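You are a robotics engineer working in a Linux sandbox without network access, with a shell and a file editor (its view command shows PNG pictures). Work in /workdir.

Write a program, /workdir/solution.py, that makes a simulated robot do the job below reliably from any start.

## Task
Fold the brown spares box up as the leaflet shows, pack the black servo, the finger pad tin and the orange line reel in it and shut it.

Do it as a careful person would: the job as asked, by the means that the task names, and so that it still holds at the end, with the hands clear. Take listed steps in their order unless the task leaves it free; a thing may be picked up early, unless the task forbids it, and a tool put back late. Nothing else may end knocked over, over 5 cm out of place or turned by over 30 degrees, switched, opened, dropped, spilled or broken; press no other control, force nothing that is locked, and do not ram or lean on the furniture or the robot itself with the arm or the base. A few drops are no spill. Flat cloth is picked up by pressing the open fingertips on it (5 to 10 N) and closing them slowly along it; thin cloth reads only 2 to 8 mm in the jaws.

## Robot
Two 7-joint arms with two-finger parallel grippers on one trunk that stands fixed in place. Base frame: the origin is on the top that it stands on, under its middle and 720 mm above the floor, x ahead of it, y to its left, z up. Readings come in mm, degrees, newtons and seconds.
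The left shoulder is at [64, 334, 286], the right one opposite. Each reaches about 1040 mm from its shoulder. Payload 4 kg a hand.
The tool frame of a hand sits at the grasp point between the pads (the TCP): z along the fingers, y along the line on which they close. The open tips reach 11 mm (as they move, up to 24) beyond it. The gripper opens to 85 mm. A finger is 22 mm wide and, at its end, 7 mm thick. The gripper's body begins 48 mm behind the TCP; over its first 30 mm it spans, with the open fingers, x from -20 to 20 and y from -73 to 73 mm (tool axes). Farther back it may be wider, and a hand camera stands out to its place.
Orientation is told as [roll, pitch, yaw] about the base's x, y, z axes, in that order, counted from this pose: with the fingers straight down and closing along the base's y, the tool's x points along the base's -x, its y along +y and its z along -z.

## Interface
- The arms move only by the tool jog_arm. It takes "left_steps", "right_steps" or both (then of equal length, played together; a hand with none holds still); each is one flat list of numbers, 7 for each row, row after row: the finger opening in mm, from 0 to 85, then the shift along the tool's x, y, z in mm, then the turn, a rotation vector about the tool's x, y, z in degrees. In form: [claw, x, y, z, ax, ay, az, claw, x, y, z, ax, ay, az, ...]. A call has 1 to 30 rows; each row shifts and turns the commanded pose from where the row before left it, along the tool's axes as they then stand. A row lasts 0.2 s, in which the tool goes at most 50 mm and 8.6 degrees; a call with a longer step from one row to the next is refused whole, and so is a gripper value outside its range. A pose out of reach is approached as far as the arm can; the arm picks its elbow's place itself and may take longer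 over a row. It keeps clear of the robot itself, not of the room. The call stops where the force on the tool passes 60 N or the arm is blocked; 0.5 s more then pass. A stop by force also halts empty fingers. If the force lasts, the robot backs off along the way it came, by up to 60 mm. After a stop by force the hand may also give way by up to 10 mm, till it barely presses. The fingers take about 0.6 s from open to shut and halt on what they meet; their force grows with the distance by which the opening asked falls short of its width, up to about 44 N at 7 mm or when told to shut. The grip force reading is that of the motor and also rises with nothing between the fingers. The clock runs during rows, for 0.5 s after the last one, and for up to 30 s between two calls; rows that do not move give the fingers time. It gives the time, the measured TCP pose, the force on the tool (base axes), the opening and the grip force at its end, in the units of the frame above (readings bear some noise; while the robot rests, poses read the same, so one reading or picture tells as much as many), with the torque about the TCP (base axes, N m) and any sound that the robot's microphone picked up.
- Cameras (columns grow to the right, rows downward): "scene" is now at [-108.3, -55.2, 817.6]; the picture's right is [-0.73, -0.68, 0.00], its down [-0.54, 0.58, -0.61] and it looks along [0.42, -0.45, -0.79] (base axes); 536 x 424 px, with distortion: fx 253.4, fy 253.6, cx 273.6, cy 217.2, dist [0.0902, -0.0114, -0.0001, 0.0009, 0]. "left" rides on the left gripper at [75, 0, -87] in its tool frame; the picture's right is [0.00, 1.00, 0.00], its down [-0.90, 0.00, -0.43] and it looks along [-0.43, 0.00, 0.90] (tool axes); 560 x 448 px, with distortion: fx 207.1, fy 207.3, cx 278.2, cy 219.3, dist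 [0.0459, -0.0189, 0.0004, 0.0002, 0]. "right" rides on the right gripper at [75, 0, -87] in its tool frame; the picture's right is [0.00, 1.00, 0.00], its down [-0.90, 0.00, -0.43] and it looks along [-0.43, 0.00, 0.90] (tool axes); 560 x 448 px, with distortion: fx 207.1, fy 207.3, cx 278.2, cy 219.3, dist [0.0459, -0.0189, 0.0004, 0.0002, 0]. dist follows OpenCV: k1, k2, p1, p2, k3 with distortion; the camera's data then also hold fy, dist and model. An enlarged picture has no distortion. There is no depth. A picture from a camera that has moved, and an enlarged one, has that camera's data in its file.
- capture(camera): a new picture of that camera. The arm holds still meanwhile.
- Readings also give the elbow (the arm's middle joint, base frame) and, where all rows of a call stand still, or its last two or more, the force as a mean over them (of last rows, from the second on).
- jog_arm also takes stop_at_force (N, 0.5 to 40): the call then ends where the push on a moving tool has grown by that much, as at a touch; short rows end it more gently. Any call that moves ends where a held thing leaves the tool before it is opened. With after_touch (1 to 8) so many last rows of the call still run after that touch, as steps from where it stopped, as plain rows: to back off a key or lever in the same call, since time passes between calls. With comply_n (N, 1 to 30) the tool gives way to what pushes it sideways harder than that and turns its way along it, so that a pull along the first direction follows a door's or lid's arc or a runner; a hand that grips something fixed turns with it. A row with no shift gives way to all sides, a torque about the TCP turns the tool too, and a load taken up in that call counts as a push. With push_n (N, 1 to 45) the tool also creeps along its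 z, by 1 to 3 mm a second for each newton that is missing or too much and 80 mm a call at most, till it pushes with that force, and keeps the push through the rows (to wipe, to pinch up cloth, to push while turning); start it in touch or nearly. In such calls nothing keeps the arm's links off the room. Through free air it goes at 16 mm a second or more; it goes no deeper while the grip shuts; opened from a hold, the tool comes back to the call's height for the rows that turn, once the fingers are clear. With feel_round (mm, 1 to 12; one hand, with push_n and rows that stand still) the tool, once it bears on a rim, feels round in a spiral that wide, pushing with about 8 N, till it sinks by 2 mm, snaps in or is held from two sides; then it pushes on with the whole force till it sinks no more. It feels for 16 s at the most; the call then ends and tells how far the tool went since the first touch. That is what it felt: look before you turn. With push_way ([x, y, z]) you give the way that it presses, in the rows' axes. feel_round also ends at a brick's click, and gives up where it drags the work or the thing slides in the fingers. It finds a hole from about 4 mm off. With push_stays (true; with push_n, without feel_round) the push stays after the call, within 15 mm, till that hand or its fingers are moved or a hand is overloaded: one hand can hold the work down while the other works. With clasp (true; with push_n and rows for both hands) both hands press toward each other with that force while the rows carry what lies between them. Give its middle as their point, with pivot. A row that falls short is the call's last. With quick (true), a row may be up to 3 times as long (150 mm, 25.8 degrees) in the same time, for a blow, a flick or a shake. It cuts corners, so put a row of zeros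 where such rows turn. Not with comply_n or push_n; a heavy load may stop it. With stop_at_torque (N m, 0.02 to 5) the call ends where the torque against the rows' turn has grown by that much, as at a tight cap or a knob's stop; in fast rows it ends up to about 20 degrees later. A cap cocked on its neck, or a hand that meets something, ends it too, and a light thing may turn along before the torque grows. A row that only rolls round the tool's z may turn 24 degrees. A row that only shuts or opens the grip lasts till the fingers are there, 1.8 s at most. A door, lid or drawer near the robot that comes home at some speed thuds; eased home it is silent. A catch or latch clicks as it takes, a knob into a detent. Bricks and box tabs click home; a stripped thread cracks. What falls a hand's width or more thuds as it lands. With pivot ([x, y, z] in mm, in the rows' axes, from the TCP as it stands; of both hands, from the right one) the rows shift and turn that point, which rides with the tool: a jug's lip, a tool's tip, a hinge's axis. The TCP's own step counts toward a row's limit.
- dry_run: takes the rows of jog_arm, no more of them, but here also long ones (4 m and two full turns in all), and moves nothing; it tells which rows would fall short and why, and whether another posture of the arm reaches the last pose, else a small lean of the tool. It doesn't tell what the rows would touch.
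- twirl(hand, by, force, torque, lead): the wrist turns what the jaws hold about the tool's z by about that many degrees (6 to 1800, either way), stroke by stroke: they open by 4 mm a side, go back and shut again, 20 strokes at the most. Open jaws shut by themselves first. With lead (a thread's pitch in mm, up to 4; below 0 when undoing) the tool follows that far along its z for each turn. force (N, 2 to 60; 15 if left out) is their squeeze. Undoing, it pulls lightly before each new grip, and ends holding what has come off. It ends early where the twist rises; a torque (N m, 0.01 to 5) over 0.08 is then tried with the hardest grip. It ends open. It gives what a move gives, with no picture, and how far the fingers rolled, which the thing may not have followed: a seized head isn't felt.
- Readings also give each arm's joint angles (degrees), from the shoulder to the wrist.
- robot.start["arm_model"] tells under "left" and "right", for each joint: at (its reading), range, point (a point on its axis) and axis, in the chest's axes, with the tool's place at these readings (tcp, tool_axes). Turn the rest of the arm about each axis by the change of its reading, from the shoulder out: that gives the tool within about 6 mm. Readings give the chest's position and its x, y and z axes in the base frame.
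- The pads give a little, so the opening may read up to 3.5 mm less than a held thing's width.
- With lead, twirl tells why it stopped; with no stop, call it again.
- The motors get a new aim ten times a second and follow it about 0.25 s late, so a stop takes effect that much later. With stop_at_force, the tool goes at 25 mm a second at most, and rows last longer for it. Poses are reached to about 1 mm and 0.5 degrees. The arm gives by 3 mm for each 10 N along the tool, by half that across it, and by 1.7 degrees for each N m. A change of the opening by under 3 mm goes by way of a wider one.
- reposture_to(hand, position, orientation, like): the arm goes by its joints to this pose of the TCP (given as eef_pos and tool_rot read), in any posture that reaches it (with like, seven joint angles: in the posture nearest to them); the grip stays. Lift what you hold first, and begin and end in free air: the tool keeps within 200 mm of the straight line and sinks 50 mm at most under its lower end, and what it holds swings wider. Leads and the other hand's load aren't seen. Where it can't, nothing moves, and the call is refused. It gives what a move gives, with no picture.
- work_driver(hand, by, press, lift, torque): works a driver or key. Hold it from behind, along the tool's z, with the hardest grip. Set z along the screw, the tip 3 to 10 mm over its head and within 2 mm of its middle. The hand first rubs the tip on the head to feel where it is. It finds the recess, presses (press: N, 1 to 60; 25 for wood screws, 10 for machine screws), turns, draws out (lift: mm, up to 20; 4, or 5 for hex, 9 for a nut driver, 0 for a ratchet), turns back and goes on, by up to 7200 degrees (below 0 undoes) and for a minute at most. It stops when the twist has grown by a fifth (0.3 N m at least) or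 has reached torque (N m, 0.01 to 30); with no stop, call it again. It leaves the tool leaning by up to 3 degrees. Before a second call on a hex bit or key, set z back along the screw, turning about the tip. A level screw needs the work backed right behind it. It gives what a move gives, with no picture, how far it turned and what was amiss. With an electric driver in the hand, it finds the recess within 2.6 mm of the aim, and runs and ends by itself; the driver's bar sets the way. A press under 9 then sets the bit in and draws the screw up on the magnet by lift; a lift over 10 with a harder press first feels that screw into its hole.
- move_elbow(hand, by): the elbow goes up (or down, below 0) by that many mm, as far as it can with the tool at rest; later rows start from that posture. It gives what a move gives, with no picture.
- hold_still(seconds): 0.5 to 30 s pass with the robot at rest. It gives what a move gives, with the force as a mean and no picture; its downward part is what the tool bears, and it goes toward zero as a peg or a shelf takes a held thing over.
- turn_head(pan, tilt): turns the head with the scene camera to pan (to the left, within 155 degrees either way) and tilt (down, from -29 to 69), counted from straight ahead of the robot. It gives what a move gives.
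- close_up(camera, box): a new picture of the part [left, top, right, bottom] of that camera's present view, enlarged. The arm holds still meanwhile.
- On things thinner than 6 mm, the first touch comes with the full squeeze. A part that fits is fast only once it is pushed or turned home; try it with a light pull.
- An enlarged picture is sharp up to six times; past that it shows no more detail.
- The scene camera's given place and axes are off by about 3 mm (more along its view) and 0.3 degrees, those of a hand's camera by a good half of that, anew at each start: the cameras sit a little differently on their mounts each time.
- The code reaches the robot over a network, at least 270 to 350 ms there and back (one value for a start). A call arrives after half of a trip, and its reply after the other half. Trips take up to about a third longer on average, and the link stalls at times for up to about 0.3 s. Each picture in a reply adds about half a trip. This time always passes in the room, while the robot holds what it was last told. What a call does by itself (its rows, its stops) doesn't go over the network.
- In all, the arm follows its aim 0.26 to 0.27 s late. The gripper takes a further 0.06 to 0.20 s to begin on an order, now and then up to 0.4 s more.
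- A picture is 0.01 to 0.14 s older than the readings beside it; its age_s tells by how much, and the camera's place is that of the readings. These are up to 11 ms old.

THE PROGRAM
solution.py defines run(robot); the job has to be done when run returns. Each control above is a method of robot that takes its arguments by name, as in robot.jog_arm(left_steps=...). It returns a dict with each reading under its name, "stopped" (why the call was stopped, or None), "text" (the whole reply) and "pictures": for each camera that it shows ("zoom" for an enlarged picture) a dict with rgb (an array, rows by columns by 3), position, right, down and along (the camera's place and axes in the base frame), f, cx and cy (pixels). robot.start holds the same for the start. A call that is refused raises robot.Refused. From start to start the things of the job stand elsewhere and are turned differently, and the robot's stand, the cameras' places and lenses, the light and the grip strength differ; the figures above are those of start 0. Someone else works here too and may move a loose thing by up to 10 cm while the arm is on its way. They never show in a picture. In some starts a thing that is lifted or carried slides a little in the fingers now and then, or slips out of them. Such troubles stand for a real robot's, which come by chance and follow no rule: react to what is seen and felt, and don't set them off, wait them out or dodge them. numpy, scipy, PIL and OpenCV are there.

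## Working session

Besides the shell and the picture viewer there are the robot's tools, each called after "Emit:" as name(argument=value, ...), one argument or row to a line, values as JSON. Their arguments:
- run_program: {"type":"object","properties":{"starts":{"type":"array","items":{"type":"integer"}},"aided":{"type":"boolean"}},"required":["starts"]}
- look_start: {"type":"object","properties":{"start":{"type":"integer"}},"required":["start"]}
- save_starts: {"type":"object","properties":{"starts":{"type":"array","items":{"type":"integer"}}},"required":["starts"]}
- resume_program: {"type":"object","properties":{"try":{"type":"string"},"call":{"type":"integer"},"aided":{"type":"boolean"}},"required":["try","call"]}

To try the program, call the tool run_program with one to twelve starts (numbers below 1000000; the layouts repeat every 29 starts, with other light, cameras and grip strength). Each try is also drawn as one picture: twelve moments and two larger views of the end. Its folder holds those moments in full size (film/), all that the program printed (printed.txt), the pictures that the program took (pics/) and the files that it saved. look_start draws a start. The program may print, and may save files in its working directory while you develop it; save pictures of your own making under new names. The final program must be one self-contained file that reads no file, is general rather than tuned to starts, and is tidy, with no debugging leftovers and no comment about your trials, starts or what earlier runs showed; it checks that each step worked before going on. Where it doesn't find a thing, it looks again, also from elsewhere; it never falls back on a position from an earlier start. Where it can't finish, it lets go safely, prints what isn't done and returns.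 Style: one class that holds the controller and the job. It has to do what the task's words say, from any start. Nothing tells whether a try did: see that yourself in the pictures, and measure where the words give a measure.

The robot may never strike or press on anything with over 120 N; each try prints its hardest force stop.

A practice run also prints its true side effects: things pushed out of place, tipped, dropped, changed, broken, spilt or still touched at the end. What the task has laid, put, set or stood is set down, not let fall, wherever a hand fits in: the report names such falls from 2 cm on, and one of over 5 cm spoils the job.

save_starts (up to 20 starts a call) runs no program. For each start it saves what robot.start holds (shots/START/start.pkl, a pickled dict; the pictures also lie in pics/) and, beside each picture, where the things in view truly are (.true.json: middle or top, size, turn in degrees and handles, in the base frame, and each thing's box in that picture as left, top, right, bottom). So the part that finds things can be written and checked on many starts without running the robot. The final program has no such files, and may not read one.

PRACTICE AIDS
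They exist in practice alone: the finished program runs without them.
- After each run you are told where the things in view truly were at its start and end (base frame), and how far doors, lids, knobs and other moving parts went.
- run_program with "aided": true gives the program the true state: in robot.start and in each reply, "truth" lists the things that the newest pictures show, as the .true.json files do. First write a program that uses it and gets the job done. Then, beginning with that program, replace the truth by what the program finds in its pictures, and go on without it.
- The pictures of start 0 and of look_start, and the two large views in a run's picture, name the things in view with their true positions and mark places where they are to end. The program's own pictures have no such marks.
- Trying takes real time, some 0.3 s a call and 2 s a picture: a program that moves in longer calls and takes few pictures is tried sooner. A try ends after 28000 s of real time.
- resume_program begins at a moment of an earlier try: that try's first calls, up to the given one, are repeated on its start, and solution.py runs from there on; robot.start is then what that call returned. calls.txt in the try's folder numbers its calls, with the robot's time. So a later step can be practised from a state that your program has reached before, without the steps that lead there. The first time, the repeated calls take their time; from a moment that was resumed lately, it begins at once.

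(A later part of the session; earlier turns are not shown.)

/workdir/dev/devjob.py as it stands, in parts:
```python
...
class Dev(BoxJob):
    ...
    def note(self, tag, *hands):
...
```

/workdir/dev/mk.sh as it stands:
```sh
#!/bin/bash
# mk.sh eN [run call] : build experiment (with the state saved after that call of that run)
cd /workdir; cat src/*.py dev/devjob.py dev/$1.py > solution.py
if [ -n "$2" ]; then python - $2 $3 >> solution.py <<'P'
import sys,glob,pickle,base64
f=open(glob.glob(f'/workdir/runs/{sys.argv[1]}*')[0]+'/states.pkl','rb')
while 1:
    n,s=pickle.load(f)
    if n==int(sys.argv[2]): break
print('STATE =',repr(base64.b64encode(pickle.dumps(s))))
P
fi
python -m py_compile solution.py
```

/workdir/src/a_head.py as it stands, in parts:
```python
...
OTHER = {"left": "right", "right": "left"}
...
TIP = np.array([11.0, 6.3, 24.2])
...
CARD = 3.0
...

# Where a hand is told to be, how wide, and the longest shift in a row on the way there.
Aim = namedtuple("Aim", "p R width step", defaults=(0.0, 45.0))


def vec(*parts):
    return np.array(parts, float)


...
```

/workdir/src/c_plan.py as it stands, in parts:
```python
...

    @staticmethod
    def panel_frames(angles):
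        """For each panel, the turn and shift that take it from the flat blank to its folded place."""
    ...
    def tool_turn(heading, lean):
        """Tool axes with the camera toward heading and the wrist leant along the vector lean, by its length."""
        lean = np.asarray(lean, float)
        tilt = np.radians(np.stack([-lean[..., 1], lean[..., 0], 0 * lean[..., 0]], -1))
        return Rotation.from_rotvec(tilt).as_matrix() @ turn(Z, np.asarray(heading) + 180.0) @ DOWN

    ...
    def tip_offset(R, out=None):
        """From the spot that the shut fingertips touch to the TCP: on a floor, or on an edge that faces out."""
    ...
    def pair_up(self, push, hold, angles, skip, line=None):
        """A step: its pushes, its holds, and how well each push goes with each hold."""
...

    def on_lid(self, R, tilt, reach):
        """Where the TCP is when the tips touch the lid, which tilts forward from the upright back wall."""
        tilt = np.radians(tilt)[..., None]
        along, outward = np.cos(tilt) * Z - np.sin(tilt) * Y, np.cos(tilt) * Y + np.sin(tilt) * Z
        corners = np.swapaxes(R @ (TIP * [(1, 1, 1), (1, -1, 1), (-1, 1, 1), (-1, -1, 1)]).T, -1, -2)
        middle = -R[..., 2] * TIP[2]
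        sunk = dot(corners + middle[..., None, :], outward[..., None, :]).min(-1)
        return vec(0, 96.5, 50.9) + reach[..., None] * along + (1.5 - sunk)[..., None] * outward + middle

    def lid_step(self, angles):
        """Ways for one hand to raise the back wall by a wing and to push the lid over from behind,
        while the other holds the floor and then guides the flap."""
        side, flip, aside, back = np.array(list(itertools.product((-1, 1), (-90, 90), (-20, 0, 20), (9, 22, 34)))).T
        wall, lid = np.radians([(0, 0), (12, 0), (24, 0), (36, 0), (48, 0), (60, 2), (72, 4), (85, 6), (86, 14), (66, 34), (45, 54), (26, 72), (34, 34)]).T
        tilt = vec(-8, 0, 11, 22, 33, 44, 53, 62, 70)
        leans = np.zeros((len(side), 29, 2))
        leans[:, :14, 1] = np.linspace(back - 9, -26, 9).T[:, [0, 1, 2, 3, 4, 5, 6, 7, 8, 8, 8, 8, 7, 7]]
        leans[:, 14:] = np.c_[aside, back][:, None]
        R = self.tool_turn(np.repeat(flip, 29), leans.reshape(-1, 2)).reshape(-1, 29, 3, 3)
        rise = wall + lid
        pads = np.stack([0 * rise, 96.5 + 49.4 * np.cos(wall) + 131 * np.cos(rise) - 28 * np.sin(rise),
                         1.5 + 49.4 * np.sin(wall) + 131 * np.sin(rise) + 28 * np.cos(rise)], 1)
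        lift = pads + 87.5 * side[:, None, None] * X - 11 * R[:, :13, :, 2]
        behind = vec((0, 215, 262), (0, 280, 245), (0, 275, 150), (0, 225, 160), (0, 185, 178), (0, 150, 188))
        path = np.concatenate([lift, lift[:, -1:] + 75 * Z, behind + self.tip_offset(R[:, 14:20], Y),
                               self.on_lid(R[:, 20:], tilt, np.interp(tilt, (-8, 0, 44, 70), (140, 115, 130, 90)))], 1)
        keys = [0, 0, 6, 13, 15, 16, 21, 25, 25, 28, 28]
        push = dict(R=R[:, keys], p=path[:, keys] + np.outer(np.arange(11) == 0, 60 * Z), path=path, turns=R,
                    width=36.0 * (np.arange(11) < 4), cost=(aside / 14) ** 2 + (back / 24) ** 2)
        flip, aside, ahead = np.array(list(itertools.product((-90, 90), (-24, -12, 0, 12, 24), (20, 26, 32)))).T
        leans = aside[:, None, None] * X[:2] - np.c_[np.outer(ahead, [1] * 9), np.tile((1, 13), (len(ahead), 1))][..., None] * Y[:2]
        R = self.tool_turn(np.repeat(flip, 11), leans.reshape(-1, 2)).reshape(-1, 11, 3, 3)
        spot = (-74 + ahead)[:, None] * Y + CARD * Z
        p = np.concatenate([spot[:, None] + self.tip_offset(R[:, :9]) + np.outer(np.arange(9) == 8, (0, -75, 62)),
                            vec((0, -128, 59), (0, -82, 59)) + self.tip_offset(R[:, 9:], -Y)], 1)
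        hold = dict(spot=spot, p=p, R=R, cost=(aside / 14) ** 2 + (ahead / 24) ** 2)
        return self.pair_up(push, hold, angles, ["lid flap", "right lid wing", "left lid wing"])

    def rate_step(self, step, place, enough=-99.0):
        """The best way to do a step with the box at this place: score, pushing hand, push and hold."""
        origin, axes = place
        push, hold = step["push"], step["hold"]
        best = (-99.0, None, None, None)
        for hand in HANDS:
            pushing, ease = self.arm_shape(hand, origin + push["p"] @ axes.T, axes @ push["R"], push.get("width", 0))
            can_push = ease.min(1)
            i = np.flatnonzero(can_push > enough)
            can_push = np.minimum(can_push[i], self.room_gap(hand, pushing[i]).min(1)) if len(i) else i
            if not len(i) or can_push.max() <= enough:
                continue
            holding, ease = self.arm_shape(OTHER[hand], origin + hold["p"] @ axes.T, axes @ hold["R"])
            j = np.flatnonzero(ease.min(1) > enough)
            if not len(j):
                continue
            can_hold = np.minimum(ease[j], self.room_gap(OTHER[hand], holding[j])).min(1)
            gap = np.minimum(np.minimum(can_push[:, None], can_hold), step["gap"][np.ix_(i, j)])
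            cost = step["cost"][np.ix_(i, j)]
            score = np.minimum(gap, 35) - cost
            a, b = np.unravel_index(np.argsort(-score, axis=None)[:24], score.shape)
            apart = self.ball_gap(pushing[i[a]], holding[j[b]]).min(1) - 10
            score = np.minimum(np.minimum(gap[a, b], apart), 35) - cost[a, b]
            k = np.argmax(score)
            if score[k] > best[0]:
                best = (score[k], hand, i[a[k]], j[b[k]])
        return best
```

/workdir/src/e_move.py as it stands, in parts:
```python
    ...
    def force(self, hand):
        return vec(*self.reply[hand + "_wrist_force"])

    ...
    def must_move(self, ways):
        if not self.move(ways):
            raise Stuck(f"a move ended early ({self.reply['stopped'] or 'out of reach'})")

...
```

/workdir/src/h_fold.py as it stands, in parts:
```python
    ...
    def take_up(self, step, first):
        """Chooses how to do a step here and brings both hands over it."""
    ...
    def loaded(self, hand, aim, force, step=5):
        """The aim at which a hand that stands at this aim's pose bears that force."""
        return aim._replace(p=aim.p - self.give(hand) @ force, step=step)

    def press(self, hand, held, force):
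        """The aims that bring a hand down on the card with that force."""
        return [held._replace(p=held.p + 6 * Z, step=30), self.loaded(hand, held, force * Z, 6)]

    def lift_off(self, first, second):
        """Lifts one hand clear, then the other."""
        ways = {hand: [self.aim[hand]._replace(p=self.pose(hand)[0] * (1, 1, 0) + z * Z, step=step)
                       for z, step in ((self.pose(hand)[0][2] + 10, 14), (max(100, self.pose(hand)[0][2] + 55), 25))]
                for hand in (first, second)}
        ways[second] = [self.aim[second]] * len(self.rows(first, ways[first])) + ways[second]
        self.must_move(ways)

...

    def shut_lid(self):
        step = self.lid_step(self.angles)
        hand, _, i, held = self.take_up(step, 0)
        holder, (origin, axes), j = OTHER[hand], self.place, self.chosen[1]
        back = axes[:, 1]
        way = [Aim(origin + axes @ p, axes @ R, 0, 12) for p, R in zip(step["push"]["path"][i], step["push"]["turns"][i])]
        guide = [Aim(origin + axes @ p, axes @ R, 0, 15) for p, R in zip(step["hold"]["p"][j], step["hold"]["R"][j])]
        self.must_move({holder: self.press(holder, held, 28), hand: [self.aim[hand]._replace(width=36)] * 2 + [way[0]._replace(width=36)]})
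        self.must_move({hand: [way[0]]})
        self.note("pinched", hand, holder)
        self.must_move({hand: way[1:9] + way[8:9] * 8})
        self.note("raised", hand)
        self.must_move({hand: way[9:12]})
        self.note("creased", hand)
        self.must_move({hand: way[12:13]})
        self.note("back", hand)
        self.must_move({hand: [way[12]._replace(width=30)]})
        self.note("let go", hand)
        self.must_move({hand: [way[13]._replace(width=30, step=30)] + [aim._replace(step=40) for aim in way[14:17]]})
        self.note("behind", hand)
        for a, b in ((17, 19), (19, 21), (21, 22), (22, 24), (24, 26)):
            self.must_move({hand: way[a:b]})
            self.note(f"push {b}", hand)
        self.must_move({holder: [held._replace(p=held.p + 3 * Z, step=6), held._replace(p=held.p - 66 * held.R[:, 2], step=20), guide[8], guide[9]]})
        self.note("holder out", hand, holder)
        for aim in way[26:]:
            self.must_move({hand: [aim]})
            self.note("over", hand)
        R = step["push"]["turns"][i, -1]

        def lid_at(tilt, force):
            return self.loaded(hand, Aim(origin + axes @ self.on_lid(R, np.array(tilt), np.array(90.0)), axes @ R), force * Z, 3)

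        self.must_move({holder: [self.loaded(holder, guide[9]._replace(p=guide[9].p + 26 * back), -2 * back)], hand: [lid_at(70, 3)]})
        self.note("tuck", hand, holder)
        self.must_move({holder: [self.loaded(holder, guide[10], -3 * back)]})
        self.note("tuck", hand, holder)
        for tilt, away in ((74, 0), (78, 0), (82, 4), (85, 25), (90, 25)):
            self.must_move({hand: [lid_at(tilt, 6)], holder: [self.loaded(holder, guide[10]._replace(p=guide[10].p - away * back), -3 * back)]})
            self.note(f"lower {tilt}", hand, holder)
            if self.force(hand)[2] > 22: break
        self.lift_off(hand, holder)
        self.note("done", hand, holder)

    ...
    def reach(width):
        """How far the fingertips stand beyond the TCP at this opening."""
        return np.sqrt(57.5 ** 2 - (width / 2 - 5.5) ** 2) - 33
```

```bash
cd /workdir; cat runs/038*/log.txt | tail -32 | head -22 | sed -E 's/ (LS|RS|LBE|RBE|FW|LFE|RFE|WT|IW)-?[0-9]+//g' | cut -c1-190
```

```text
291 635 over 173.9: r tip[ 68.7 213.5   6. ] e[ 3 -1  8] F[ 0  1 21] | 
292 637 over 174.1: r tip[ 68.7 213.5   5.9] e[ 3 -1 13] F[-1  1 29] | 
293 638 over 174.6: r tip[ 68.6 213.4   5.7] e[ 3 -1 17] F[-4  1 38] | 
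294 641 done: r tip[ 66.3 212.4  75.5] e[-2 -1 -1] F[0 0 1] | RLW100
298 652 pinched: r tip[ 91.  -46.3  23.6] e[ 0 -1 -2] F[0 0 0] | 
299 653 slid: r tip[145.    3.4  23.5] e[ 1 -2 -2] F[1 0 0] |  | box [53. 50.] 0.1 
302 box 656.5 [380.8 -80.   45.1] expected [380. -80.  45.]
  plan 20 left push x [-0. -1.  0.] z [ 0.4 -0.  -0.9] [ -9.8 384.9  94.9] hold [  0.  -54.6   3. ] x [ 0.  -1.  -0.3] z [ 0.2  0.3 -0.9]
elbow left 47 44.5 25.9
306 669 down: l tip[  2.3 384.5   7.5] e[ 2  0 -3] F[0 0 0] r tip[ -1.7 -55.1   5.1] e[ 2 -3 12] F[-3  2 27] | 
307 671 raise 1: l tip[  1.  341.3  11.4] e[ 1 -1  1] F[-1  2  9] r tip[ -1.6 -55.1   5.1] e[ 2 -3 12] F[-3  1 26] | LF88
308 673 raise 4: l tip[  0.  335.8  66.9] e[ 0  1 -4] F[1 1 0] r tip[ -1.6 -55.2   5.1] e[ 2 -3 12] F[-3  0 26] | lid7 LF76
309 676 raise 8: l tip[  0.6 301.8 128.8] e[ 1  1 -3] F[0 3 1] r tip[ -1.6 -55.2   5.1] e[ 2 -3 12] F[-1  1 26] | lid20 LF86
310 678 raise 13: l tip[ -0.7 228.2 174.7] e[-1  2 -1] F[-1  2  3] r tip[ -1.6 -55.3   5.1] e[ 2 -3 12] F[-3  0 27] | lid56 LF94
311 682 raise 19: l tip[  1.  111.  212.4] e[ 1  2 -3] F[0 0 0] r tip[ -1.4 -55.3   5.1] e[ 2 -3 12] F[-2  1 26] | lid25
312 684 raise 22: l tip[  0.8  54.5 195.9] e[ 1  2 -3] F[1 0 0] r tip[ -1.4 -55.3   5.1] e[ 2 -3 12] F[-3  1 28] | 
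313 686 raise 25: l tip[  0.5  17.5 150. ] e[ 0  2 -3] F[-1  1  1] r tip[ -1.4 -55.3   5.1] e[ 2 -3 12] F[-1  2 26] | 
314 689 holder out: l tip[  0.5  17.3 150. ] e[ 0  2 -3] F[ 1 -1  0] r tip[  -0.5 -141.2   60.4] e[-1 -2  0] F[0 0 0] | 
315 690 over: l tip[  0.9  12.3 131.5] e[ 1  2 -3] F[-1  0 -1] r tip[  -0.1 -140.9   60.4] e[ 0 -2  0] F[ 0  0 -1] | 
316 692 over: l tip[  1.5   9.8 114.6] e[ 2  1 -2] F[0 0 0] r tip[  -0.1 -140.9   60.4] e[ 0 -2  0] F[0 0 0] | 
317 693 over: l tip[ 1.2 11.3 98.5] e[ 1  2 -2] F[0 0 0] r tip[  -0.2 -140.8   60.4] e[ 0 -2  0] F[-1  0  1] | 
318 694 over: l tip[ 0.2 15.4 82.9] e[ 0  2 -3] F[ 0 -1  0] r tip[  -0.2 -141.    60.4] e[ 0 -2  0] F[-1  0  0] | 
```

```bash
cd /workdir
python - <<'E'
s=open('/workdir/src/c_plan.py').read()
a=s.index("    def lid_step(self"); b=s.index("    def rate_step(")
s=s[:a]+'''    def lid_step(self, angles):
        """Ways for one hand to raise the lid and the back wall from behind and to push the lid over,
        while the other holds the floor and then guides the flap in."""
        flip, back, aside = np.array([(flip, back, aside) for flip, backs in ((90, (4, 14, 26)), (-90, (20, 30)))
                                      for back in backs for aside in (-20, -10, 0, 10, 20)]).T
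        R = self.tool_turn(flip, np.c_[aside, back])
        arc = np.radians(np.linspace(4, 62, 8))
        marks = np.r_[[(368, 70), (366, 10)], np.c_[145.9 + 184.5 * np.cos(arc), 184.5 * np.sin(arc)],
                      [(295, 160), (340, 105), (338, 40), (316, 42), (275, 100), (222, 150), (150, 178), (75, 178),
                       (88, 105), (103, 52), (98, 42), (106, 70)]]
        path = np.concatenate([marks @ (Y, Z) + self.tip_offset(R, Y)[:, None],
                               self.on_lid(R[:, None], vec(30, 38, 46, 55, 64, 72, 90), vec(50, 50, 50, 50, 50, 50, 150))], 1)
        push = dict(R=R, p=path[:, [0, 1, 9, 17, 20, 24, 27]], path=path, cost=(aside / 14) ** 2 + ((back - 10) / 14) ** 2)
        flip, aside, ahead = np.array(list(itertools.product((-90, 90), (-24, -12, 0, 12, 24), (6, 14, 24)))).T
        R = self.tool_turn(flip, np.c_[aside, -ahead])
        spot = (-68 + .8 * ahead)[:, None] * Y + CARD * Z
        held, guide = (spot + self.tip_offset(R))[:, None], vec((0, -128, 56), (0, -83, 56)) + self.tip_offset(R, -Y)[:, None]
        p = np.concatenate([held, held + 65 * Z, held, held + 65 * Z, held, held, guide[:, 1:]], 1)
        hold = dict(spot=spot, p=p, R=np.repeat(R[:, None], 7, 1), guide=guide, cost=(aside / 14) ** 2 + ((ahead - 10) / 14) ** 2 + (flip > 0) * 3)
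        return self.pair_up(push, hold, angles, ["lid flap", "right lid wing", "left lid wing"])

'''+s[b:]
open('/workdir/src/c_plan.py','w').write(s)
s=open('/workdir/src/h_fold.py').read()
a=s.index("    def shut_lid(self"); b=s.index("    @staticmethod\n    def reach(")
s=s[:a]+'''    def shut_lid(self):
        step = self.lid_step(self.angles)
        hand, R, i, held = self.take_up(step, 0)
        holder, (origin, axes), j = OTHER[hand], self.place, self.chosen[1]
        back = axes[:, 1]
        way = [Aim(origin + axes @ p, R[0], 0, 16) for p in step["push"]["path"][i]]
        guide = [Aim(origin + axes @ p, held.R, 0, 15) for p in step["hold"]["guide"][j]]
        self.must_move({holder: self.press(holder, held, 28), hand: way[1:2]})
        for a, b in ((2, 3), (3, 6), (6, 10), (10, 13), (13, 15), (15, 17), (17, 18), (18, 19), (19, 20)):
            self.must_move({hand: way[a:b]})
            self.note(f"raise {b}", hand)
        self.must_move({hand: [self.loaded(hand, way[20], 8 * back)] * 12})
        self.note("wall", hand)
        for a, b in ((21, 23), (23, 24), (24, 25)):
            self.must_move({hand: way[a:b]})
            self.note(f"push {b}", hand)
        self.must_move({holder: [held._replace(p=held.p + 3 * Z, step=6), held._replace(p=held.p + 62 * Z, step=20), guide[0]._replace(p=guide[0].p + 9 * Z), guide[0]]})
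        self.note("holder out", hand, holder)
        for aim in way[25:27]:
            self.must_move({hand: [aim._replace(step=5)]})
            self.note("over", hand)
        local = step["push"]["R"][i, 0]

        def lid_at(tilt, force, reach=50.0):
            return self.loaded(hand, Aim(origin + axes @ self.on_lid(local, np.array(tilt), np.array(reach)), R[0]), force * Z, 3)

        self.must_move({hand: [lid_at(72, 1)]})
        self.note("72", hand)
        self.must_move({holder: [self.loaded(holder, guide[0]._replace(p=guide[0].p + 26 * back), -2 * back)], hand: [lid_at(72, 3)]})
        self.note("tuck", hand, holder)
        self.must_move({holder: [self.loaded(holder, guide[1], -3 * back)], hand: [lid_at(72, 5)]})
        self.note("tuck", hand, holder)
        for tilt, away in ((76, 0), (80, 0), (83, 4), (85, 25), (90, 25)):
            self.must_move({hand: [lid_at(tilt, 8)], holder: [self.loaded(holder, guide[1]._replace(p=guide[1].p - away * back), -3 * back)]})
            self.note(f"lower {tilt}", hand, holder)
            if self.force(hand)[2] > 22: break
        self.lift_off(hand, holder)
        self.note("done", hand, holder)

'''+s[b:]
open('/workdir/src/h_fold.py','w').write(s)
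E
bash dev/mk.sh e14 039 232; python dev/fake.py 17 2>&1 | cut -c1-150 | sed 's/e\[0 0 0\] F\[0 0 0\]//g; s/| box.*//' | tail -n +5
```

```text
  plan 33 left push x [-0.   1.  -0.2] z [-0.3 -0.2 -0.9] [  8.2 384.7  96.8] hold [  0.  -56.8   3. ] x [-0.  -1.  -0.2] z [ 0.   0.2 -1. ]
242 24 raise 3: l tip[ -0.  340.9  17.6]  |  
243 26 raise 6: l tip[ -0.  318.4  93.8]  |  
244 29 raise 10: l tip[ -0.  243.5 167.6]  |  
245 33 raise 13: l tip[ -0.  348.9  44.7]  |  
246 35 raise 15: l tip[ -0.  285.9 104.7]  |  
247 38 raise 17: l tip[ -0.  160.9 182.7]  |  
248 40 raise 18: l tip[ -0.   85.9 182.7]  |  
249 42 raise 19: l tip[ -0.   98.9 109.7]  |  
250 43 raise 20: l tip[ -0.  113.9  56.7]  |  
251 47 wall: l tip[  0.5 104.   46.3]  |  
252 49 push 23: l tip[-0.  80.8 99.5]  |  
253 50 push 24: l tip[-0.  73.5 96.3]  |  
254 51 push 25: l tip[-0.  66.6 91.9]  |  
255 55 holder out: l tip[-0.  66.6 91.9]  r tip[   0.  -138.7   58.6]  |  
256 56 over: l tip[-0.  59.8 85.6]  |  
257 57 over: l tip[-0.  54.1 78.1]  |  
258 59 72: l tip[-0.1 50.3 70. ]  |  
259 61 tuck: l tip[-0.3 50.1 68.9]  r tip[  -0.3 -111.5   58.7]  |  
260 63 tuck: l tip[-0.5 50.  67.7]  r tip[ -0.4 -92.   58.8]  |  
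261 64 lower 76: l tip[-0.7 48.4 62.1]  r tip[ -0.4 -92.   58.8]  |  
262 65 lower 80: l tip[-0.7 47.6 59.4]  r tip[ -0.4 -92.   58.8]  |  
263 66 lower 83: l tip[-0.7 47.  57.4]  r tip[ -0.4 -96.   58.8]  |  
264 68 lower 85: l tip[-0.7 46.7 56.1]  r tip[  -0.4 -117.    58.8]  |  
265 69 lower 90: l tip[-0.7 46.1 52.7]  r tip[  -0.4 -117.    58.8]  |  
266 71 done: l tip[ -0.7  46.1 107.7]  r tip[  -0.4 -117.   113.8]  |  
267 71 later: |  
270 71 end: |  
 0.6971848011016846
```

Emit:
resume_program(
  try="039_start17",
  call=232,
  aided=true,
)

```text
start 17: the program ran to its end; ended at 648 s after 38 calls; force stops 0; side effects: none; picture: runs/042_start17/film.png
truly, at the start (base frame, mm): brown spares box middle [259.0, 289.0, 2.0], turned 17.0 degrees; black servo middle [91.0, -174.0, 10.0], turned -64.0 degrees; brown spares box inside top [258.0, 291.0, 3.0], turned 17.0 degrees; finger pad tin middle [96.0, 142.0, 10.0], turned 12.0 degrees; orange line reel middle [238.0, -94.0, 10.0], turned 108.0 degrees; leaflet middle [530.0, 357.0, 133.0], turned -88.0 degrees; brown spares box right lid wing middle [288.0, 551.0, 2.0], turned to 0.0 degrees (shut 90.0, open 0.0); brown spares box inner wall middle [311.0, 121.0, 2.0], turned to 0.0 degrees (shut 90.0, open 0.0); brown spares box right back ear middle [333.0, 439.0, 2.0], turned to 0.0 degrees (shut 90.0, open 0.0); brown spares box wall top middle [303.0, 147.0, 2.0], turned to -0.0 degrees (shut 90.0, open 0.0); brown spares box front wall middle [295.0, 173.0, 2.0], turned to -0.0 degrees (shut 90.0, open 0.0); brown spares box right front ear middle [406.0, 207.0, 2.0], turned to -0.0 degrees (shut 90.0, open 0.0); brown spares box left front ear middle [185.0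, 138.0, 2.0], turned to -0.0 degrees (shut 90.0, open 0.0); brown spares box right side middle [370.0, 324.0, 2.0], turned to 0.0 degrees (shut 90.0, open 0.0); brown spares box lid middle [188.0, 516.0, 2.0], turned to 0.0 degrees (shut 90.0, open 0.0); brown spares box back wall middle [223.0, 405.0, 2.0], turned to -0.0 degrees (shut 90.0, open 0.0)
truly, at the end (base frame, mm): brown spares box middle [364.0, -127.0, 2.0], turned 15.0 degrees; black servo middle [354.0, -82.0, 13.0], turned -94.0 degrees; brown spares box inside top [364.0, -125.0, 3.0], turned 15.0 degrees; finger pad tin middle [324.0, -151.0, 13.0], turned 106.0 degrees; orange line reel middle [408.0, -128.0, 13.0], turned -61.0 degrees; brown spares box wall top middle [388.0, -217.0, 50.0], turned to 91.4 degrees (shut 90.0, open 0.0); brown spares box front wall middle [389.0, -220.0, 26.0], turned to 89.4 degrees (shut 90.0, open 0.0); brown spares box inner wall middle [387.0, -213.0, 26.0], turned to 87.8 degrees (shut 90.0, open 0.0); brown spares box right back ear middle [401.0, -20.0, 26.0], turned to 89.0 degrees (shut 90.0, open 0.0); brown spares box left back ear middle [278.0, -53.0, 26.0], turned to 89.1 degrees (shut 90.0, open 0.0); brown spares box right front ear middle [449.0, -201.0, 26.0], turned to 89.6 degrees (shut 90.0, open 0.0); brown spares box back wall middle [332.0, -10.0, 2.0], turned to -0.0 degrees (shut 90.0, open 0.0); brown spares box right side middle [452.0, -103.0, 26.0], turned to 89.7 degrees (shut 90.0, open 0.0); brown spares box left side middle [276.0, -151.0, 26.0], turned to 89.9 degrees (shut 90.0, open 0.0); brown spares box lid middle [303.0, 99.0, 26.0], turned to 15.4 degrees (shut 90.0, open 0.0); brown spares box right lid wing middle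 [384.0, 119.0, 45.0], turned to 101.9 degrees (shut 90.0, open 0.0)
truly, parts that move: brown spares box right lid wing turns from 90 (shut) to 0 (open) degrees: 0 at the start, 0 to 101.9 on the way, 101.9 at the end; brown spares box inner wall turns from 90 (shut) to 0 (open) degrees: 0 at the start, 0 to 98.8 on the way, 87.8 at the end; brown spares box right back ear turns from 90 (shut) to 0 (open) degrees: 0 at the start, 0 to 89.1 on the way, 89 at the end; brown spares box wall top turns from 90 (shut) to 0 (open) degrees: -0 at the start, -0 to 91.4 on the way, 91.4 at the end; brown spares box front wall turns from 90 (shut) to 0 (open) degrees: -0 at the start, -0 to 89.5 on the way, 89.4 at the end; brown spares box right front ear turns from 90 (shut) to 0 (open) degrees: -0 at the start, -0 to 89.6 on the way, 89.6 at the end; brown spares box left front ear turns from 90 (shut) to 0 (open) degrees: -0 at the start, -0 to -0 on the way, -0 at the end; brown spares box right side turns from 90 (shut) to 0 (open) degrees: 0 at the start, 0 to 89.7 on the way, 89.7 at the end
```

```bash
cd /workdir; cat $(ls -d runs/*|tail -1)/log.txt | cut -c1-200 | tail -n +5
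```

```text
  plan 33 left push x [-0.   1.  -0.2] z [-0.3 -0.2 -0.9] [  8.2 384.7  96.8] hold [  0.  -56.8   3. ] x [-0.  -1.  -0.2] z [ 0.   0.2 -1. ]
242 590 raise 3: l tip[ -0.5 342.8  13.5] e[-1  2 -4] F[ 0  4 -1] | LF79
243 592 raise 6: l tip[ -0.7 320.2  91.2] e[-1  2 -3] F[1 4 1] | lid13 LF88
244 595 raise 10: l tip[ -1.  246.1 165.3] e[-1  3 -2] F[1 2 2] | lid51
245 598 raise 13: l tip[ -1.6 349.3  42.1] e[-2  0 -3] F[1 0 0] | lid13 LF57
246 600 raise 15: l tip[ -2.  285.1 102.3] e[-2 -1 -2] F[2 2 1] | lid26 LF117 | box [ 1. -8.] 0.0 
247 603 raise 17: l tip[ -0.5 161.8 179. ] e[-1  1 -4] F[ 0 -1  1] | lid15 | box [ 1. -8.] 0.0 
248 605 raise 18: l tip[ -0.7  85.8 179.9] e[-1  0 -3] F[-1  0  0] |  | box [ 1. -8.] 0.0 
249 607 raise 19: l tip[ -2.2  99.6 105.4] e[-2  1 -4] F[-1  0  0] |  | box [ 1. -8.] 0.0 
250 609 raise 20: l tip[ -3.3 114.2  53.1] e[-3  0 -4] F[0 0 0] |  | box [ 1. -8.] 0.0 
251 612 wall: l tip[ -0.9 104.8  43.6] e[-1  0 -4] F[ 0  0 -1] |  | box [ 1. -8.] 0.0 
252 614 push 23: l tip[-0.1 80.4 96.3] e[ 0  0 -3] F[0 0 0] |  | box [ 1. -8.] 0.0 
253 615 push 24: l tip[ 0.1 73.6 92.8] e[ 0  0 -3] F[0 0 0] |  | box [ 1. -8.] 0.0 
254 616 push 25: l tip[-1.  66.1 89.2] e[-1  0 -3] F[ 0 -1  0] |  | box [ 1. -8.] 0.0 
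255 619 holder out: l tip[-0.9 66.1 89. ] e[-1  0 -3] F[-1  0  0] r tip[   0.4 -138.6   59.6] e[0 0 1] F[ 0 -1  0] |  | box [ 1. -5.] 0.0 
256 621 over: l tip[-1.7 59.2 82.5] e[-2  0 -3] F[1 0 0] |  | box [ 1. -5.] 0.0 
257 622 over: l tip[-1.6 54.2 75.5] e[-2  0 -3] F[ 0 -1  0] |  | box [ 1. -5.] 0.0 
258 623 72: l tip[-1.1 51.  66.3] e[-1  1 -4] F[-1  0 -1] |  | box [ 1. -5.] 0.0 
259 625 tuck: l tip[-1.  50.6 64.6] e[-1  0 -4] F[-1  0  1] r tip[   0.5 -111.8   57.7] e[ 1  0 -1] F[ 0 -1  0] |  | box [ 1. -5.] 0.0 
260 627 tuck: l tip[-1.  50.6 64.5] e[-1  0 -3] F[ 0  0 -1] r tip[  0.1 -91.7  57. ] e[ 0  0 -2] F[ 0  1 -1] |  | box [ 1. -5.] 0.0 
261 628 lower 76: l tip[-2.4 49.9 59.3] e[-2  0 -3] F[0 1 0] r tip[  0.  -91.7  56.9] e[ 0  0 -2] F[0 0 0] |  | box [ 1. -5.] 0.0 
262 629 lower 80: l tip[-2.2 49.7 56.5] e[-1  1 -3] F[0 0 1] r tip[  0.  -91.7  56.9] e[ 0  0 -2] F[0 1 0] |  | box [ 1. -5.] 0.0 
263 630 lower 83: l tip[-2.6 48.7 54.1] e[-2  0 -3] F[-1  1  0] r tip[  0.7 -95.4  58. ] e[ 1  1 -1] F[0 0 0] |  | box [ 1. -5.] 0.0 
264 632 lower 85: l tip[-2.3 48.6 52.2] e[-2  0 -4] F[0 0 0] r tip[   1.  -116.    58.2] e[1 1 0] F[1 0 0] |  | box [ 1. -5.] 0.0 
265 633 lower 90: l tip[-2.  47.4 49.5] e[-1  0 -3] F[0 0 0] r tip[   0.9 -115.6   58.2] e[1 1 0] F[0 2 0] |  | box [ 1. -5.] 0.0 
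266 635 done: l tip[-3.8 48.1 99.9] e[-2  1 -5] F[0 1 0] r tip[   0.  -115.7  113.3] e[-1  0  0] F[1 0 0] |  | box [ 1. -5.] 0.0 
267 646 later: |  | box [ 1. -5.] 0.0 
270 647 end: |  | box [ 1. -5.] 0.0 
```

```bash
cd /workdir; python - <<'E'
s=open('/workdir/src/c_plan.py').read()
a=s.index("        arc = np.radians(np.linspace(4, 62, 8))"); b=s.index("        path = np.concatenate([marks @")
s=s[:a]+'''        arc = np.radians(np.linspace(4, 70, 8))
        marks = np.r_[[(368, 70), (366, 10)], np.c_[145.9 + 184.5 * np.cos(arc), 184.5 * np.sin(arc)],
                      [(290, 175), (352, 110), (348, 12), (326, 12), (310, 54), (291, 85), (250, 135), (185, 175), (120, 185),
                       (75, 178), (88, 105), (103, 52), (98, 42), (106, 70)]]
        under = np.outer(24 * np.tan(np.radians(back)), np.isin(np.arange(len(marks)), range(13, 18)))
'''+s[b:]
s=s.replace("marks @ (Y, Z) + self.tip_offset(R, Y)[:, None],","marks @ (Y, Z) - under[..., None] * Y + self.tip_offset(R, Y)[:, None],")
s=s.replace("p=path[:, [0, 1, 9, 17, 20, 24, 27]]","p=path[:, [0, 1, 9, 19, 22, 26, 29]]")
open('/workdir/src/c_plan.py','w').write(s)
s=open('/workdir/src/h_fold.py').read()
s=s.replace("((2, 3), (3, 6), (6, 10), (10, 13), (13, 15), (15, 17), (17, 18), (18, 19), (19, 20))","((2, 10), (10, 13), (13, 14), (14, 15), (15, 16), (16, 17), (17, 18), (18, 20), (20, 21), (21, 22))")
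s=s.replace("self.loaded(hand, way[20], 8 * back)","self.loaded(hand, way[22], 8 * back)").replace("((21, 23), (23, 24), (24, 25))","((23, 25), (25, 26), (26, 27))").replace("way[25:27]","way[27:29]")
open('/workdir/src/h_fold.py','w').write(s)
E
bash dev/mk.sh e14 039 232; python dev/fake.py 17 2>&1 | cut -c1-150 | sed 's/e\[0 0 0\] F\[0 0 0\]//g; s/| box.*//' | tail -n +5 | head -20
```

```text
  plan 33 left push x [-0.   1.  -0.2] z [-0.3 -0.2 -0.9] [  8.2 384.7  96.8] hold [  0.  -56.8   3. ] x [-0.  -1.  -0.2] z [ 0.   0.2 -1. ]
242 27 raise 10: l tip[ -0.  219.9 178.1]  |  
243 32 raise 13: l tip[ -0.  358.9  16.7]  |  
244 33 raise 14: l tip[ -0.  330.9  16.7]  |  
245 35 raise 15: l tip[ -0.  314.9  58.7]  |  
246 36 raise 16: l tip[ -0.  295.9  89.7]  |  
247 38 raise 17: l tip[ -0.  254.9 139.7]  |  
248 40 raise 18: l tip[ -0.  189.9 179.7]  |  
249 42 raise 20: l tip[ -0.   85.9 182.7]  |  
250 44 raise 21: l tip[ -0.   98.9 109.7]  |  
251 46 raise 22: l tip[ -0.  113.9  56.7]  |  
252 49 wall: l tip[  0.5 104.   46.3]  |  
253 51 push 25: l tip[-0.  80.8 99.5]  |  
254 52 push 26: l tip[-0.  73.5 96.3]  |  
255 54 push 27: l tip[-0.  66.6 91.9]  |  
256 57 holder out: l tip[-0.  66.6 91.9]  r tip[   0.  -138.7   58.6]  |  
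257 59 over: l tip[-0.  59.8 85.6]  |  
258 60 over: l tip[-0.  54.1 78.1]  |  
259 61 72: l tip[-0.1 50.3 70. ]  |  
260 63 tuck: l tip[-0.3 50.1 68.9]  r tip[  -0.3 -111.5   58.7]  |  
```

Emit:
resume_program(
  try="039_start17",
  call=232,
  aided=true,
)

```text
start 17: the program ran to its end; ended at 651 s after 39 calls; force stops 0; side effects: kit box lid is still touched; picture: runs/043_start17/film.png
truly, at the start (base frame, mm): brown spares box middle [259.0, 289.0, 2.0], turned 17.0 degrees; black servo middle [91.0, -174.0, 10.0], turned -64.0 degrees; brown spares box inside top [258.0, 291.0, 3.0], turned 17.0 degrees; finger pad tin middle [96.0, 142.0, 10.0], turned 12.0 degrees; orange line reel middle [238.0, -94.0, 10.0], turned 108.0 degrees; leaflet middle [530.0, 357.0, 133.0], turned -88.0 degrees; brown spares box right lid wing middle [288.0, 551.0, 2.0], turned to 0.0 degrees (shut 90.0, open 0.0); brown spares box inner wall middle [311.0, 121.0, 2.0], turned to 0.0 degrees (shut 90.0, open 0.0); brown spares box right back ear middle [333.0, 439.0, 2.0], turned to 0.0 degrees (shut 90.0, open 0.0); brown spares box wall top middle [303.0, 147.0, 2.0], turned to -0.0 degrees (shut 90.0, open 0.0); brown spares box front wall middle [295.0, 173.0, 2.0], turned to -0.0 degrees (shut 90.0, open 0.0); brown spares box right front ear middle [406.0, 207.0, 2.0], turned to -0.0 degrees (shut 90.0, open 0.0); brown spares box left front ear middle [185.0, 138.0, 2.0], turned to -0.0 degrees (shut 90.0, open 0.0); brown spares box right side middle [370.0, 324.0, 2.0], turned to 0.0 degrees (shut 90.0, open 0.0); brown spares box lid middle [188.0, 516.0, 2.0], turned to 0.0 degrees (shut 90.0, open 0.0); brown spares box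 back wall middle [223.0, 405.0, 2.0], turned to -0.0 degrees (shut 90.0, open 0.0)
truly, at the end (base frame, mm): brown spares box middle [365.0, -128.0, 2.0], turned 15.0 degrees; black servo middle [355.0, -83.0, 13.0], turned -94.0 degrees; brown spares box inside top [364.0, -127.0, 3.0], turned 15.0 degrees; finger pad tin middle [325.0, -153.0, 13.0], turned 106.0 degrees; orange line reel middle [409.0, -129.0, 13.0], turned -60.0 degrees; brown spares box lid middle [345.0, -56.0, 82.0], turned to 115.4 degrees (shut 90.0, open 0.0); brown spares box lid flap middle [368.0, -140.0, 144.0], turned to 44.5 degrees (shut 90.0, open 0.0); brown spares box wall top middle [390.0, -219.0, 50.0], turned to 91.2 degrees (shut 90.0, open 0.0); brown spares box right lid wing middle [427.0, -49.0, 71.0], turned to 108.5 degrees (shut 90.0, open 0.0); brown spares box left lid wing middle [271.0, -92.0, 71.0], turned to 108.3 degrees (shut 90.0, open 0.0); brown spares box front wall middle [391.0, -222.0, 26.0], turned to 89.4 degrees (shut 90.0, open 0.0); brown spares box inner wall middle [389.0, -215.0, 26.0], turned to 88.0 degrees (shut 90.0, open 0.0); brown spares box right front ear middle [450.0, -202.0, 26.0], turned to 89.6 degrees (shut 90.0, open 0.0); brown spares box right back ear middle [426.0, -42.0, 26.0], turned to 158.1 degrees (shut 90.0, open 0.0); brown spares box back wall middle [333.0, -13.0, 11.0], turned to 21.6 degrees (shut 90.0, open 0.0); brown spares box left back ear middle [268.0, -85.0, 26.0], turned to 158.4 degrees (shut 90.0, open 0.0)
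truly, parts that move: brown spares box right lid wing turns from 90 (shut) to 0 (open) degrees: 0 at the start, 0 to 112.8 on the way, 108.5 at the end; brown spares box inner wall turns from 90 (shut) to 0 (open) degrees: 0 at the start, 0 to 98.8 on the way, 88 at the end; brown spares box right back ear turns from 90 (shut) to 0 (open) degrees: 0 at the start, 0 to 172 on the way, 158.1 at the end; brown spares box wall top turns from 90 (shut) to 0 (open) degrees: -0 at the start, -0 to 91.4 on the way, 91.2 at the end; brown spares box front wall turns from 90 (shut) to 0 (open) degrees: -0 at the start, -0 to 89.5 on the way, 89.4 at the end; brown spares box right front ear turns from 90 (shut) to 0 (open) degrees: -0 at the start, -0 to 89.6 on the way, 89.6 at the end; brown spares box left front ear turns from 90 (shut) to 0 (open) degrees: -0 at the start, -0 to -0 on the way, -0 at the end; brown spares box right side turns from 90 (shut) to 0 (open) degrees: 0 at the start, 0 to 89.7 on the way, 89.7 at the end
```

```bash
cd /workdir; cat $(ls -d runs/*|tail -1)/log.txt | cut -c1-200 | tail -n +6
```

```text
242 593 raise 10: l tip[ -0.7 222.9 176.6] e[-1  3 -1] F[2 3 1] | lid59 LF86
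243 598 raise 13: l tip[ -0.5 359.8  12.5] e[ 0  1 -4] F[ 1 -1  0] | lid18 LF57
244 599 raise 14: l tip[  0.5 332.1  12.7] e[ 1  1 -4] F[0 0 0] | 
245 600 raise 15: l tip[ -0.6 316.   55.5] e[-1  1 -3] F[-1  0  0] | lid26
246 602 raise 16: l tip[ -1.1 297.4  87.7] e[-1  1 -2] F[0 1 0] | lid34
247 603 raise 17: l tip[  0.4 255.5 136.8] e[ 0  1 -3] F[0 0 0] | lid47
248 605 raise 18: l tip[ -0.2 190.6 176.6] e[ 0  1 -3] F[0 1 0] | lid64
249 607 raise 20: l tip[ -1.4  86.  179.7] e[-1  0 -3] F[-1  2  2] | LBE122 lid93
250 609 raise 21: l tip[ -1.9 100.3 105.5] e[-2  1 -4] F[-1  0  1] | BW12 lid108 LLW108 RLW108
251 611 raise 22: l tip[ -1.7 114.4  52.5] e[-2  1 -4] F[0 1 2] | BW5 RBE157 lid126 LLW110 RLW110
252 614 wall: l tip[ -1.6 107.9  50.8] e[-1  3  3] F[-1  8 15] | BW11 LBE160 RBE160 lid128
253 616 push 25: l tip[-2.5 85.3 97.5] e[-2  4 -2] F[0 2 0] | BW15 lid114 LF56
254 617 push 26: l tip[-2.6 75.5 94.3] e[-3  2 -2] F[0 2 0] | lid120 LLW109
255 618 push 27: l tip[-2.  69.5 89.9] e[-2  3 -2] F[1 2 1] | lid124 RLW109 LF55
256 622 holder out: l tip[-2.4 68.7 89.5] e[-2  2 -2] F[1 1 1] r tip[  -0.4 -137.6   56.2] e[ 0  1 -2] F[-1 -1  0] | BW9 lid126 LF44 | box [ 1. -7.] 0.0 
257 623 over: l tip[-1.1 61.7 84.4] e[-1  2 -1] F[0 0 2] | BW13 LBE163 RBE162 lid127 | box [ 1. -7.] 0.0 
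258 624 over: l tip[-0.6 55.1 76.9] e[-1  1 -1] F[0 0 4] | BW20 LBE166 RBE166 | box [ 1. -7.] 0.0 
259 626 72: l tip[-0.6 50.8 68.8] e[ 0  0 -1] F[-1  0  5] | BW27 LBE170 RBE170 | box [ 1. -7.] 0.0 
260 628 tuck: l tip[-0.6 51.9 67. ] e[ 0  1 -2] F[ 0 -2  3] r tip[  -0.1 -110.6   58. ] e[ 0  1 -1] F[1 0 1] |  | box [ 1. -7.] 0.0 
261 629 tuck: l tip[-0.5 51.  66.1] e[ 0  0 -2] F[1 1 4] r tip[  0.1 -91.3  58. ] e[ 0  1 -1] F[ 1  0 -1] |  | box [ 1. -7.] 0.0 
262 630 lower 76: l tip[-0.4 49.5 62.7] e[ 0 -1  1] F[ 0 -1  6] r tip[  0.2 -91.4  58.2] e[1 1 0] F[0 0 0] | BW31 LBE172 RBE172 | box [ 1. -7.] 0.0 
263 632 lower 80: l tip[-0.3 48.1 61.4] e[ 1 -1  2] F[ 0  0 10] r tip[  0.2 -91.5  58.2] e[0 1 0] F[0 0 0] |  | box [ 1. -7.] 0.0 
264 632 lower 83: l tip[-0.5 47.7 60.4] e[ 0 -1  3] F[ 0  1 12] r tip[  0.6 -95.1  57.7] e[ 1  1 -1] F[1 0 0] | BW33 LLW110 RLW110 | box [ 1. -7.] 0.0 
265 634 lower 85: l tip[-0.5 46.7 59.7] e[ 0 -1  4] F[ 0 -1 13] r tip[   1.2 -116.8   58.3] e[1 0 0] F[0 0 0] | lid128 LLW112 RLW112 | box [ 1. -7.] 0.0 
266 636 lower 90: l tip[-0.3 46.4 58.9] e[ 0 -1  6] F[-3  3 17] r tip[   1.  -116.4   58.4] e[1 1 0] F[0 1 0] | LLW113 RLW113 | box [ 1. -7.] 0.0 
267 638 done: l tip[  0.6  47.8 111.5] e[ 1  1 -2] F[-1  0  1] r tip[   2.5 -114.1  113.9] e[2 2 0] F[ 0  0 -1] | BW22 LBE158 RBE158 lid115 LLW108 RLW108 | box [ 1. -7.] 0.0 
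268 648 later: |  | box [ 1. -7.] 0.0 
271 650 end: |  | box [ 1. -7.] 0.0 
```

```bash
cd /workdir
python - <<'E'
s=open('/workdir/src/c_plan.py').read()
a=s.index("    def on_lid(self"); b=s.index("    def rate_step(")
s=s[:a]+'''    def lid_step(self, angles):
        """Ways to crease the back wall by a wing, to push it home from behind and to fold the lid over,
        while the other hand holds the floor, then backs the front wall and then guides the flap in."""
        side, flip, back, aside = np.array([
            (side, flip, back, aside) for side in (-1, 1) for flip, backs in ((90, (10, 18, 26)), (-90, (24,)))
            for back in backs for aside in (-16, -8, 0, 8, 16)]).T
        wall = np.array([0, 13, 26, 39, 52, 64, 76, 56, 36])
        R = self.tool_turns(flip[:, None], 0, (back[:, None] - 10) * (1 - wall / 76) - 10 * wall / 76)
        wall = np.radians(wall)[:, None]
        pads = (96.5 + 180 * np.cos(wall) - 28 * np.sin(wall)) * Y + (1.5 + 180 * np.sin(wall) + 28 * np.cos(wall)) * Z
        pinch = pads + 87.5 * side[:, None, None] * X - 11 * R[..., 2], R
        R = self.tool_turns(flip[:, None], aside[:, None], back[:, None] + np.zeros(len(BEHIND_LID)))
        marks = BEHIND_LID[:, :2] @ (Y, Z) - np.outer(np.tan(np.radians(back)), BEHIND_LID[:, 2])[..., None] * Y
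        behind = marks + self.tip_offset(R, Y), R
        R = self.tool_turns(flip[:, None], aside[:, None], vec(18, 18, 18, 13, 8, 3))
        clamp = vec(0, 93, 52.4) + np.outer((14, 9, 0, 0, 0, 0), Z) + np.outer((14, 0, 0, 0, 0, 0), Y)
        clamp = clamp - TIP[2] * R[..., 2] + TIP[1] * np.abs(R[..., 2:, 1]) * Z, R
        keys = ((pinch, 0), (pinch, 0), (pinch, 6), (behind, 2), (behind, 8), (behind, 12), (clamp, 2), (clamp, 2), (clamp, 5))
        push = self.keyed(keys, pinch=pinch, behind=behind, clamp=clamp, width=36.0 * (np.arange(9) < 3),
                          cost=(aside / 12) ** 2 + ((back - 18) / 14) ** 2)
        push["p"][:, 0] += 60 * Z
        flip, aside, ahead = np.array(list(itertools.product((-90, 90), (-24, -12, 0, 12, 24), (6, 20)))).T
        R = self.tool_turns(flip[:, None], aside[:, None], -np.c_[ahead, 22 + (flip > 0) * 14, 0 * ahead - 8])
        spot = (-68 + .8 * ahead)[:, None] * Y + CARD * Z
        p = np.stack([spot + self.tip_offset(R[:, 0]), vec(0, -98, 32) + self.tip_offset(R[:, 1], -Y),
                      vec(0, -83, 55.5) + self.tip_offset(R[:, 2], -Y)], 1)
        hold = self.keyed([((p, R), k) for k in (0, 0, 0, 1, 1, 1, 1, 2, 2)], spot=spot, cost=(aside / 14) ** 2 + (flip > 0) * 5)
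        return self.pair_up(push, hold, angles, ["lid flap", "right lid wing", "left lid wing"])

'''+s[b:]
s=s.replace('''    @staticmethod
    def tip_offset(''','''    def tool_turns(self, heading, x, y):
        """The same for arrays of headings and of leans toward x and y."""
        heading, x, y = np.broadcast_arrays(heading, x, y)
        return self.tool_turn(heading.ravel(), np.c_[x.ravel(), y.ravel()]).reshape(*heading.shape, 3, 3)

    @staticmethod
    def keyed(keys, **more):
        """Ways of one hand with the poses that are checked for clearance, picked from its paths."""
        return dict(more, p=np.stack([p[:, k] for (p, _), k in keys], 1), R=np.stack([R[:, k] for (_, R), k in keys], 1))

    @staticmethod
    def tip_offset(''')
open('/workdir/src/c_plan.py','w').write(s)
s=open('/workdir/src/a_head.py').read()
s=s.replace('''

# Where a hand is told''','''
# The fingertips' way behind the lid: y, z, and how far above them the lid's end lies on the fingers.
BEHIND_LID = np.array([
    (250, 225, 0), (350, 205, 0), (348, 38, 0), (321, 38, 24), (296, 94, 24), (258, 140, 24), (209, 175, 24),
    (154, 192, 24), (93, 188, 0), (107, 121, 0), (117, 82, 0), (122, 48, 0), (98, 40, 0)], float)

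# Where a hand is told''')
open('/workdir/src/a_head.py','w').write(s)
s=open('/workdir/src/h_fold.py').read()
a=s.index("    def shut_lid(self"); b=s.index("    @staticmethod\n    def reach(")
s=s[:a]+'''    def shut_lid(self):
        step = self.lid_step(self.angles)
        hand, _, i, held = self.take_up(step, 0)
        holder, (origin, axes), j = OTHER[hand], self.place, self.chosen[1]
        back = axes[:, 1]
        pinch, behind, clamp = ([Aim(origin + axes @ p, axes @ R, 0, 16) for p, R in zip(*(a[i] for a in step["push"][part]))]
                                for part in ("pinch", "behind", "clamp"))
        stop, guide = (Aim(origin + axes @ step["hold"]["p"][j, k], axes @ step["hold"]["R"][j, k], 0, 20) for k in (3, 8))

        def off(aim, shift, step=20):
            return aim._replace(p=aim.p + shift, step=step)

        self.must_move({holder: self.press(holder, held, 28), hand: [self.aim[hand]._replace(width=36)] * 2 + [pinch[0]._replace(width=36)]})
        self.must_move({hand: [pinch[0]]})
        self.must_move({hand: pinch[1:7] + pinch[6:7] * 10})
        self.note("raised", hand)
        self.must_move({hand: pinch[7:]})
        self.must_move({hand: [pinch[-1]._replace(width=30)]})
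        self.note("let go", hand)
        self.must_move({hand: [off(pinch[-1], 75 * Z, 30)._replace(width=30)] + [aim._replace(step=40) for aim in behind[:3]],
                        holder: [off(held, 3 * Z, 6), off(held, 62 * Z), off(stop, 35 * Z - 14 * back, 30), off(stop, -10 * back), off(stop, 0 * Z, 5)]})
        self.note("behind", hand, holder)
        for a, b in ((3, 6), (6, 8), (8, 9), (9, 11), (11, 12)):
            self.must_move({hand: behind[a:b]})
            self.note(f"raise {b}", hand)
        self.must_move({hand: [self.loaded(hand, behind[-1], 5 * back, 8)] * 8, holder: [self.loaded(holder, stop, -5 * back)]})
        self.note("wall", hand, holder)
        for k, force in enumerate((3 * back, 3 * back + 2 * Z, 3 * back + 28 * Z)):
            self.must_move({hand: [self.loaded(hand, clamp[k], force)]})
            self.note(f"clamp {k}", hand, holder)
        self.must_move({holder: [off(stop, -35 * back), off(guide, -50 * back, 30)]})
        self.note("holder out", hand, holder)
        for away in (20, 10, 0):
            self.must_move({holder: [self.loaded(holder, off(guide, -away * back), -2 * back)]})
            self.note(f"tuck {away}", holder)
        for k, away in ((3, 0), (4, 0), (5, 25)):
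            self.must_move({hand: [self.loaded(hand, clamp[k], 3 * back + 28 * Z)] * 2,
                            holder: [self.loaded(holder, off(guide, -away * back), -2 * back)]})
            self.note(f"lower {k}", hand, holder)
        top = off(guide, 22 * back - 3 * Z)
        self.must_move({holder: [off(guide, -25 * back + 35 * Z), off(top, 38 * Z), self.loaded(holder, top, 10 * Z)]})
        self.note("press", hand, holder)
        self.must_move({holder: [self.aim[holder]] * 12})
        self.lift_off(hand, holder)
        self.note("done", hand, holder)

'''+s[b:]
open('/workdir/src/h_fold.py','w').write(s)
E
bash dev/mk.sh e14 039 232; python dev/fake.py 17 2>&1 | cut -c1-150 | sed 's/e\[0 0 0\] F\[0 0 0\]//g; s/| box.*//' | tail -n +5 | head -30
```

```text
  plan 8 left push x [ 0.   1.  -0.1] z [ 0.  -0.1 -1. ] [ 87.5 278.  100.4] hold [  0.  -63.2   3. ] x [-0.  -1.  -0.1] z [ 0.   0.1 -1. ]
243 30 raised: l tip[ 87.5 115.2 169.9]  |  
245 34 let go: l tip[ 87.5 225.8 117.2]  w30.0/0.1 |  
246 38 behind: l tip[ -0.  358.7  43. ]  r tip[   0.  -108.2   36.1]  |  
247 41 raise 6: l tip[ -0.  260.9 145. ]  |  
248 43 raise 8: l tip[ -0.  156.9 197. ]  |  
249 45 raise 9: l tip[ -0.  103.7 193. ]  |  
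250 48 raise 11: l tip[ -0.  127.7  87. ]  |  
251 49 raise 12: l tip[ -0.  132.7  53. ]  |  
252 52 wall: l tip[  0.3 105.7  44.8]  r tip[  -0.6 -105.3   36.3]  |  
253 54 clamp 0: l tip[  0.2 105.1  67.9]  r tip[  -0.6 -105.3   36.3]  |  
254 56 clamp 1: l tip[-0.  91.  61.8]  r tip[  -0.6 -105.3   36.3]  |  
255 58 clamp 2: l tip[-2.4 89.7 38.3]  r tip[  -0.6 -105.3   36.3]  |  
256 60 holder out: l tip[-2.4 89.7 38.3]  r tip[  -0.  -143.9   57. ]  |  
257 62 tuck 20: r tip[  -0.3 -112.8   57.1]  |  
258 63 tuck 10: r tip[  -0.3 -102.8   57.1]  |  
259 65 tuck 0: r tip[ -0.3 -92.8  57.1]  |  
260 66 lower 3: l tip[-2.4 89.7 38.3]  r tip[ -0.3 -92.8  57.1]  |  
261 68 lower 4: l tip[-2.4 89.7 38.3]  r tip[ -0.3 -92.8  57.1]  |  
262 69 lower 5: l tip[-2.4 89.7 38.3]  r tip[  -0.3 -117.8   57.1]  |  
263 73 press: l tip[-2.4 89.7 38.3]  r tip[ -0.8 -72.4  48. ]  |  
265 78 done: l tip[-2.4 89.7 93.3]  r tip[ -0.8 -72.4 103. ]  |  
266 78 later: |  
269 78 end: |  
 0.6211028099060059
```

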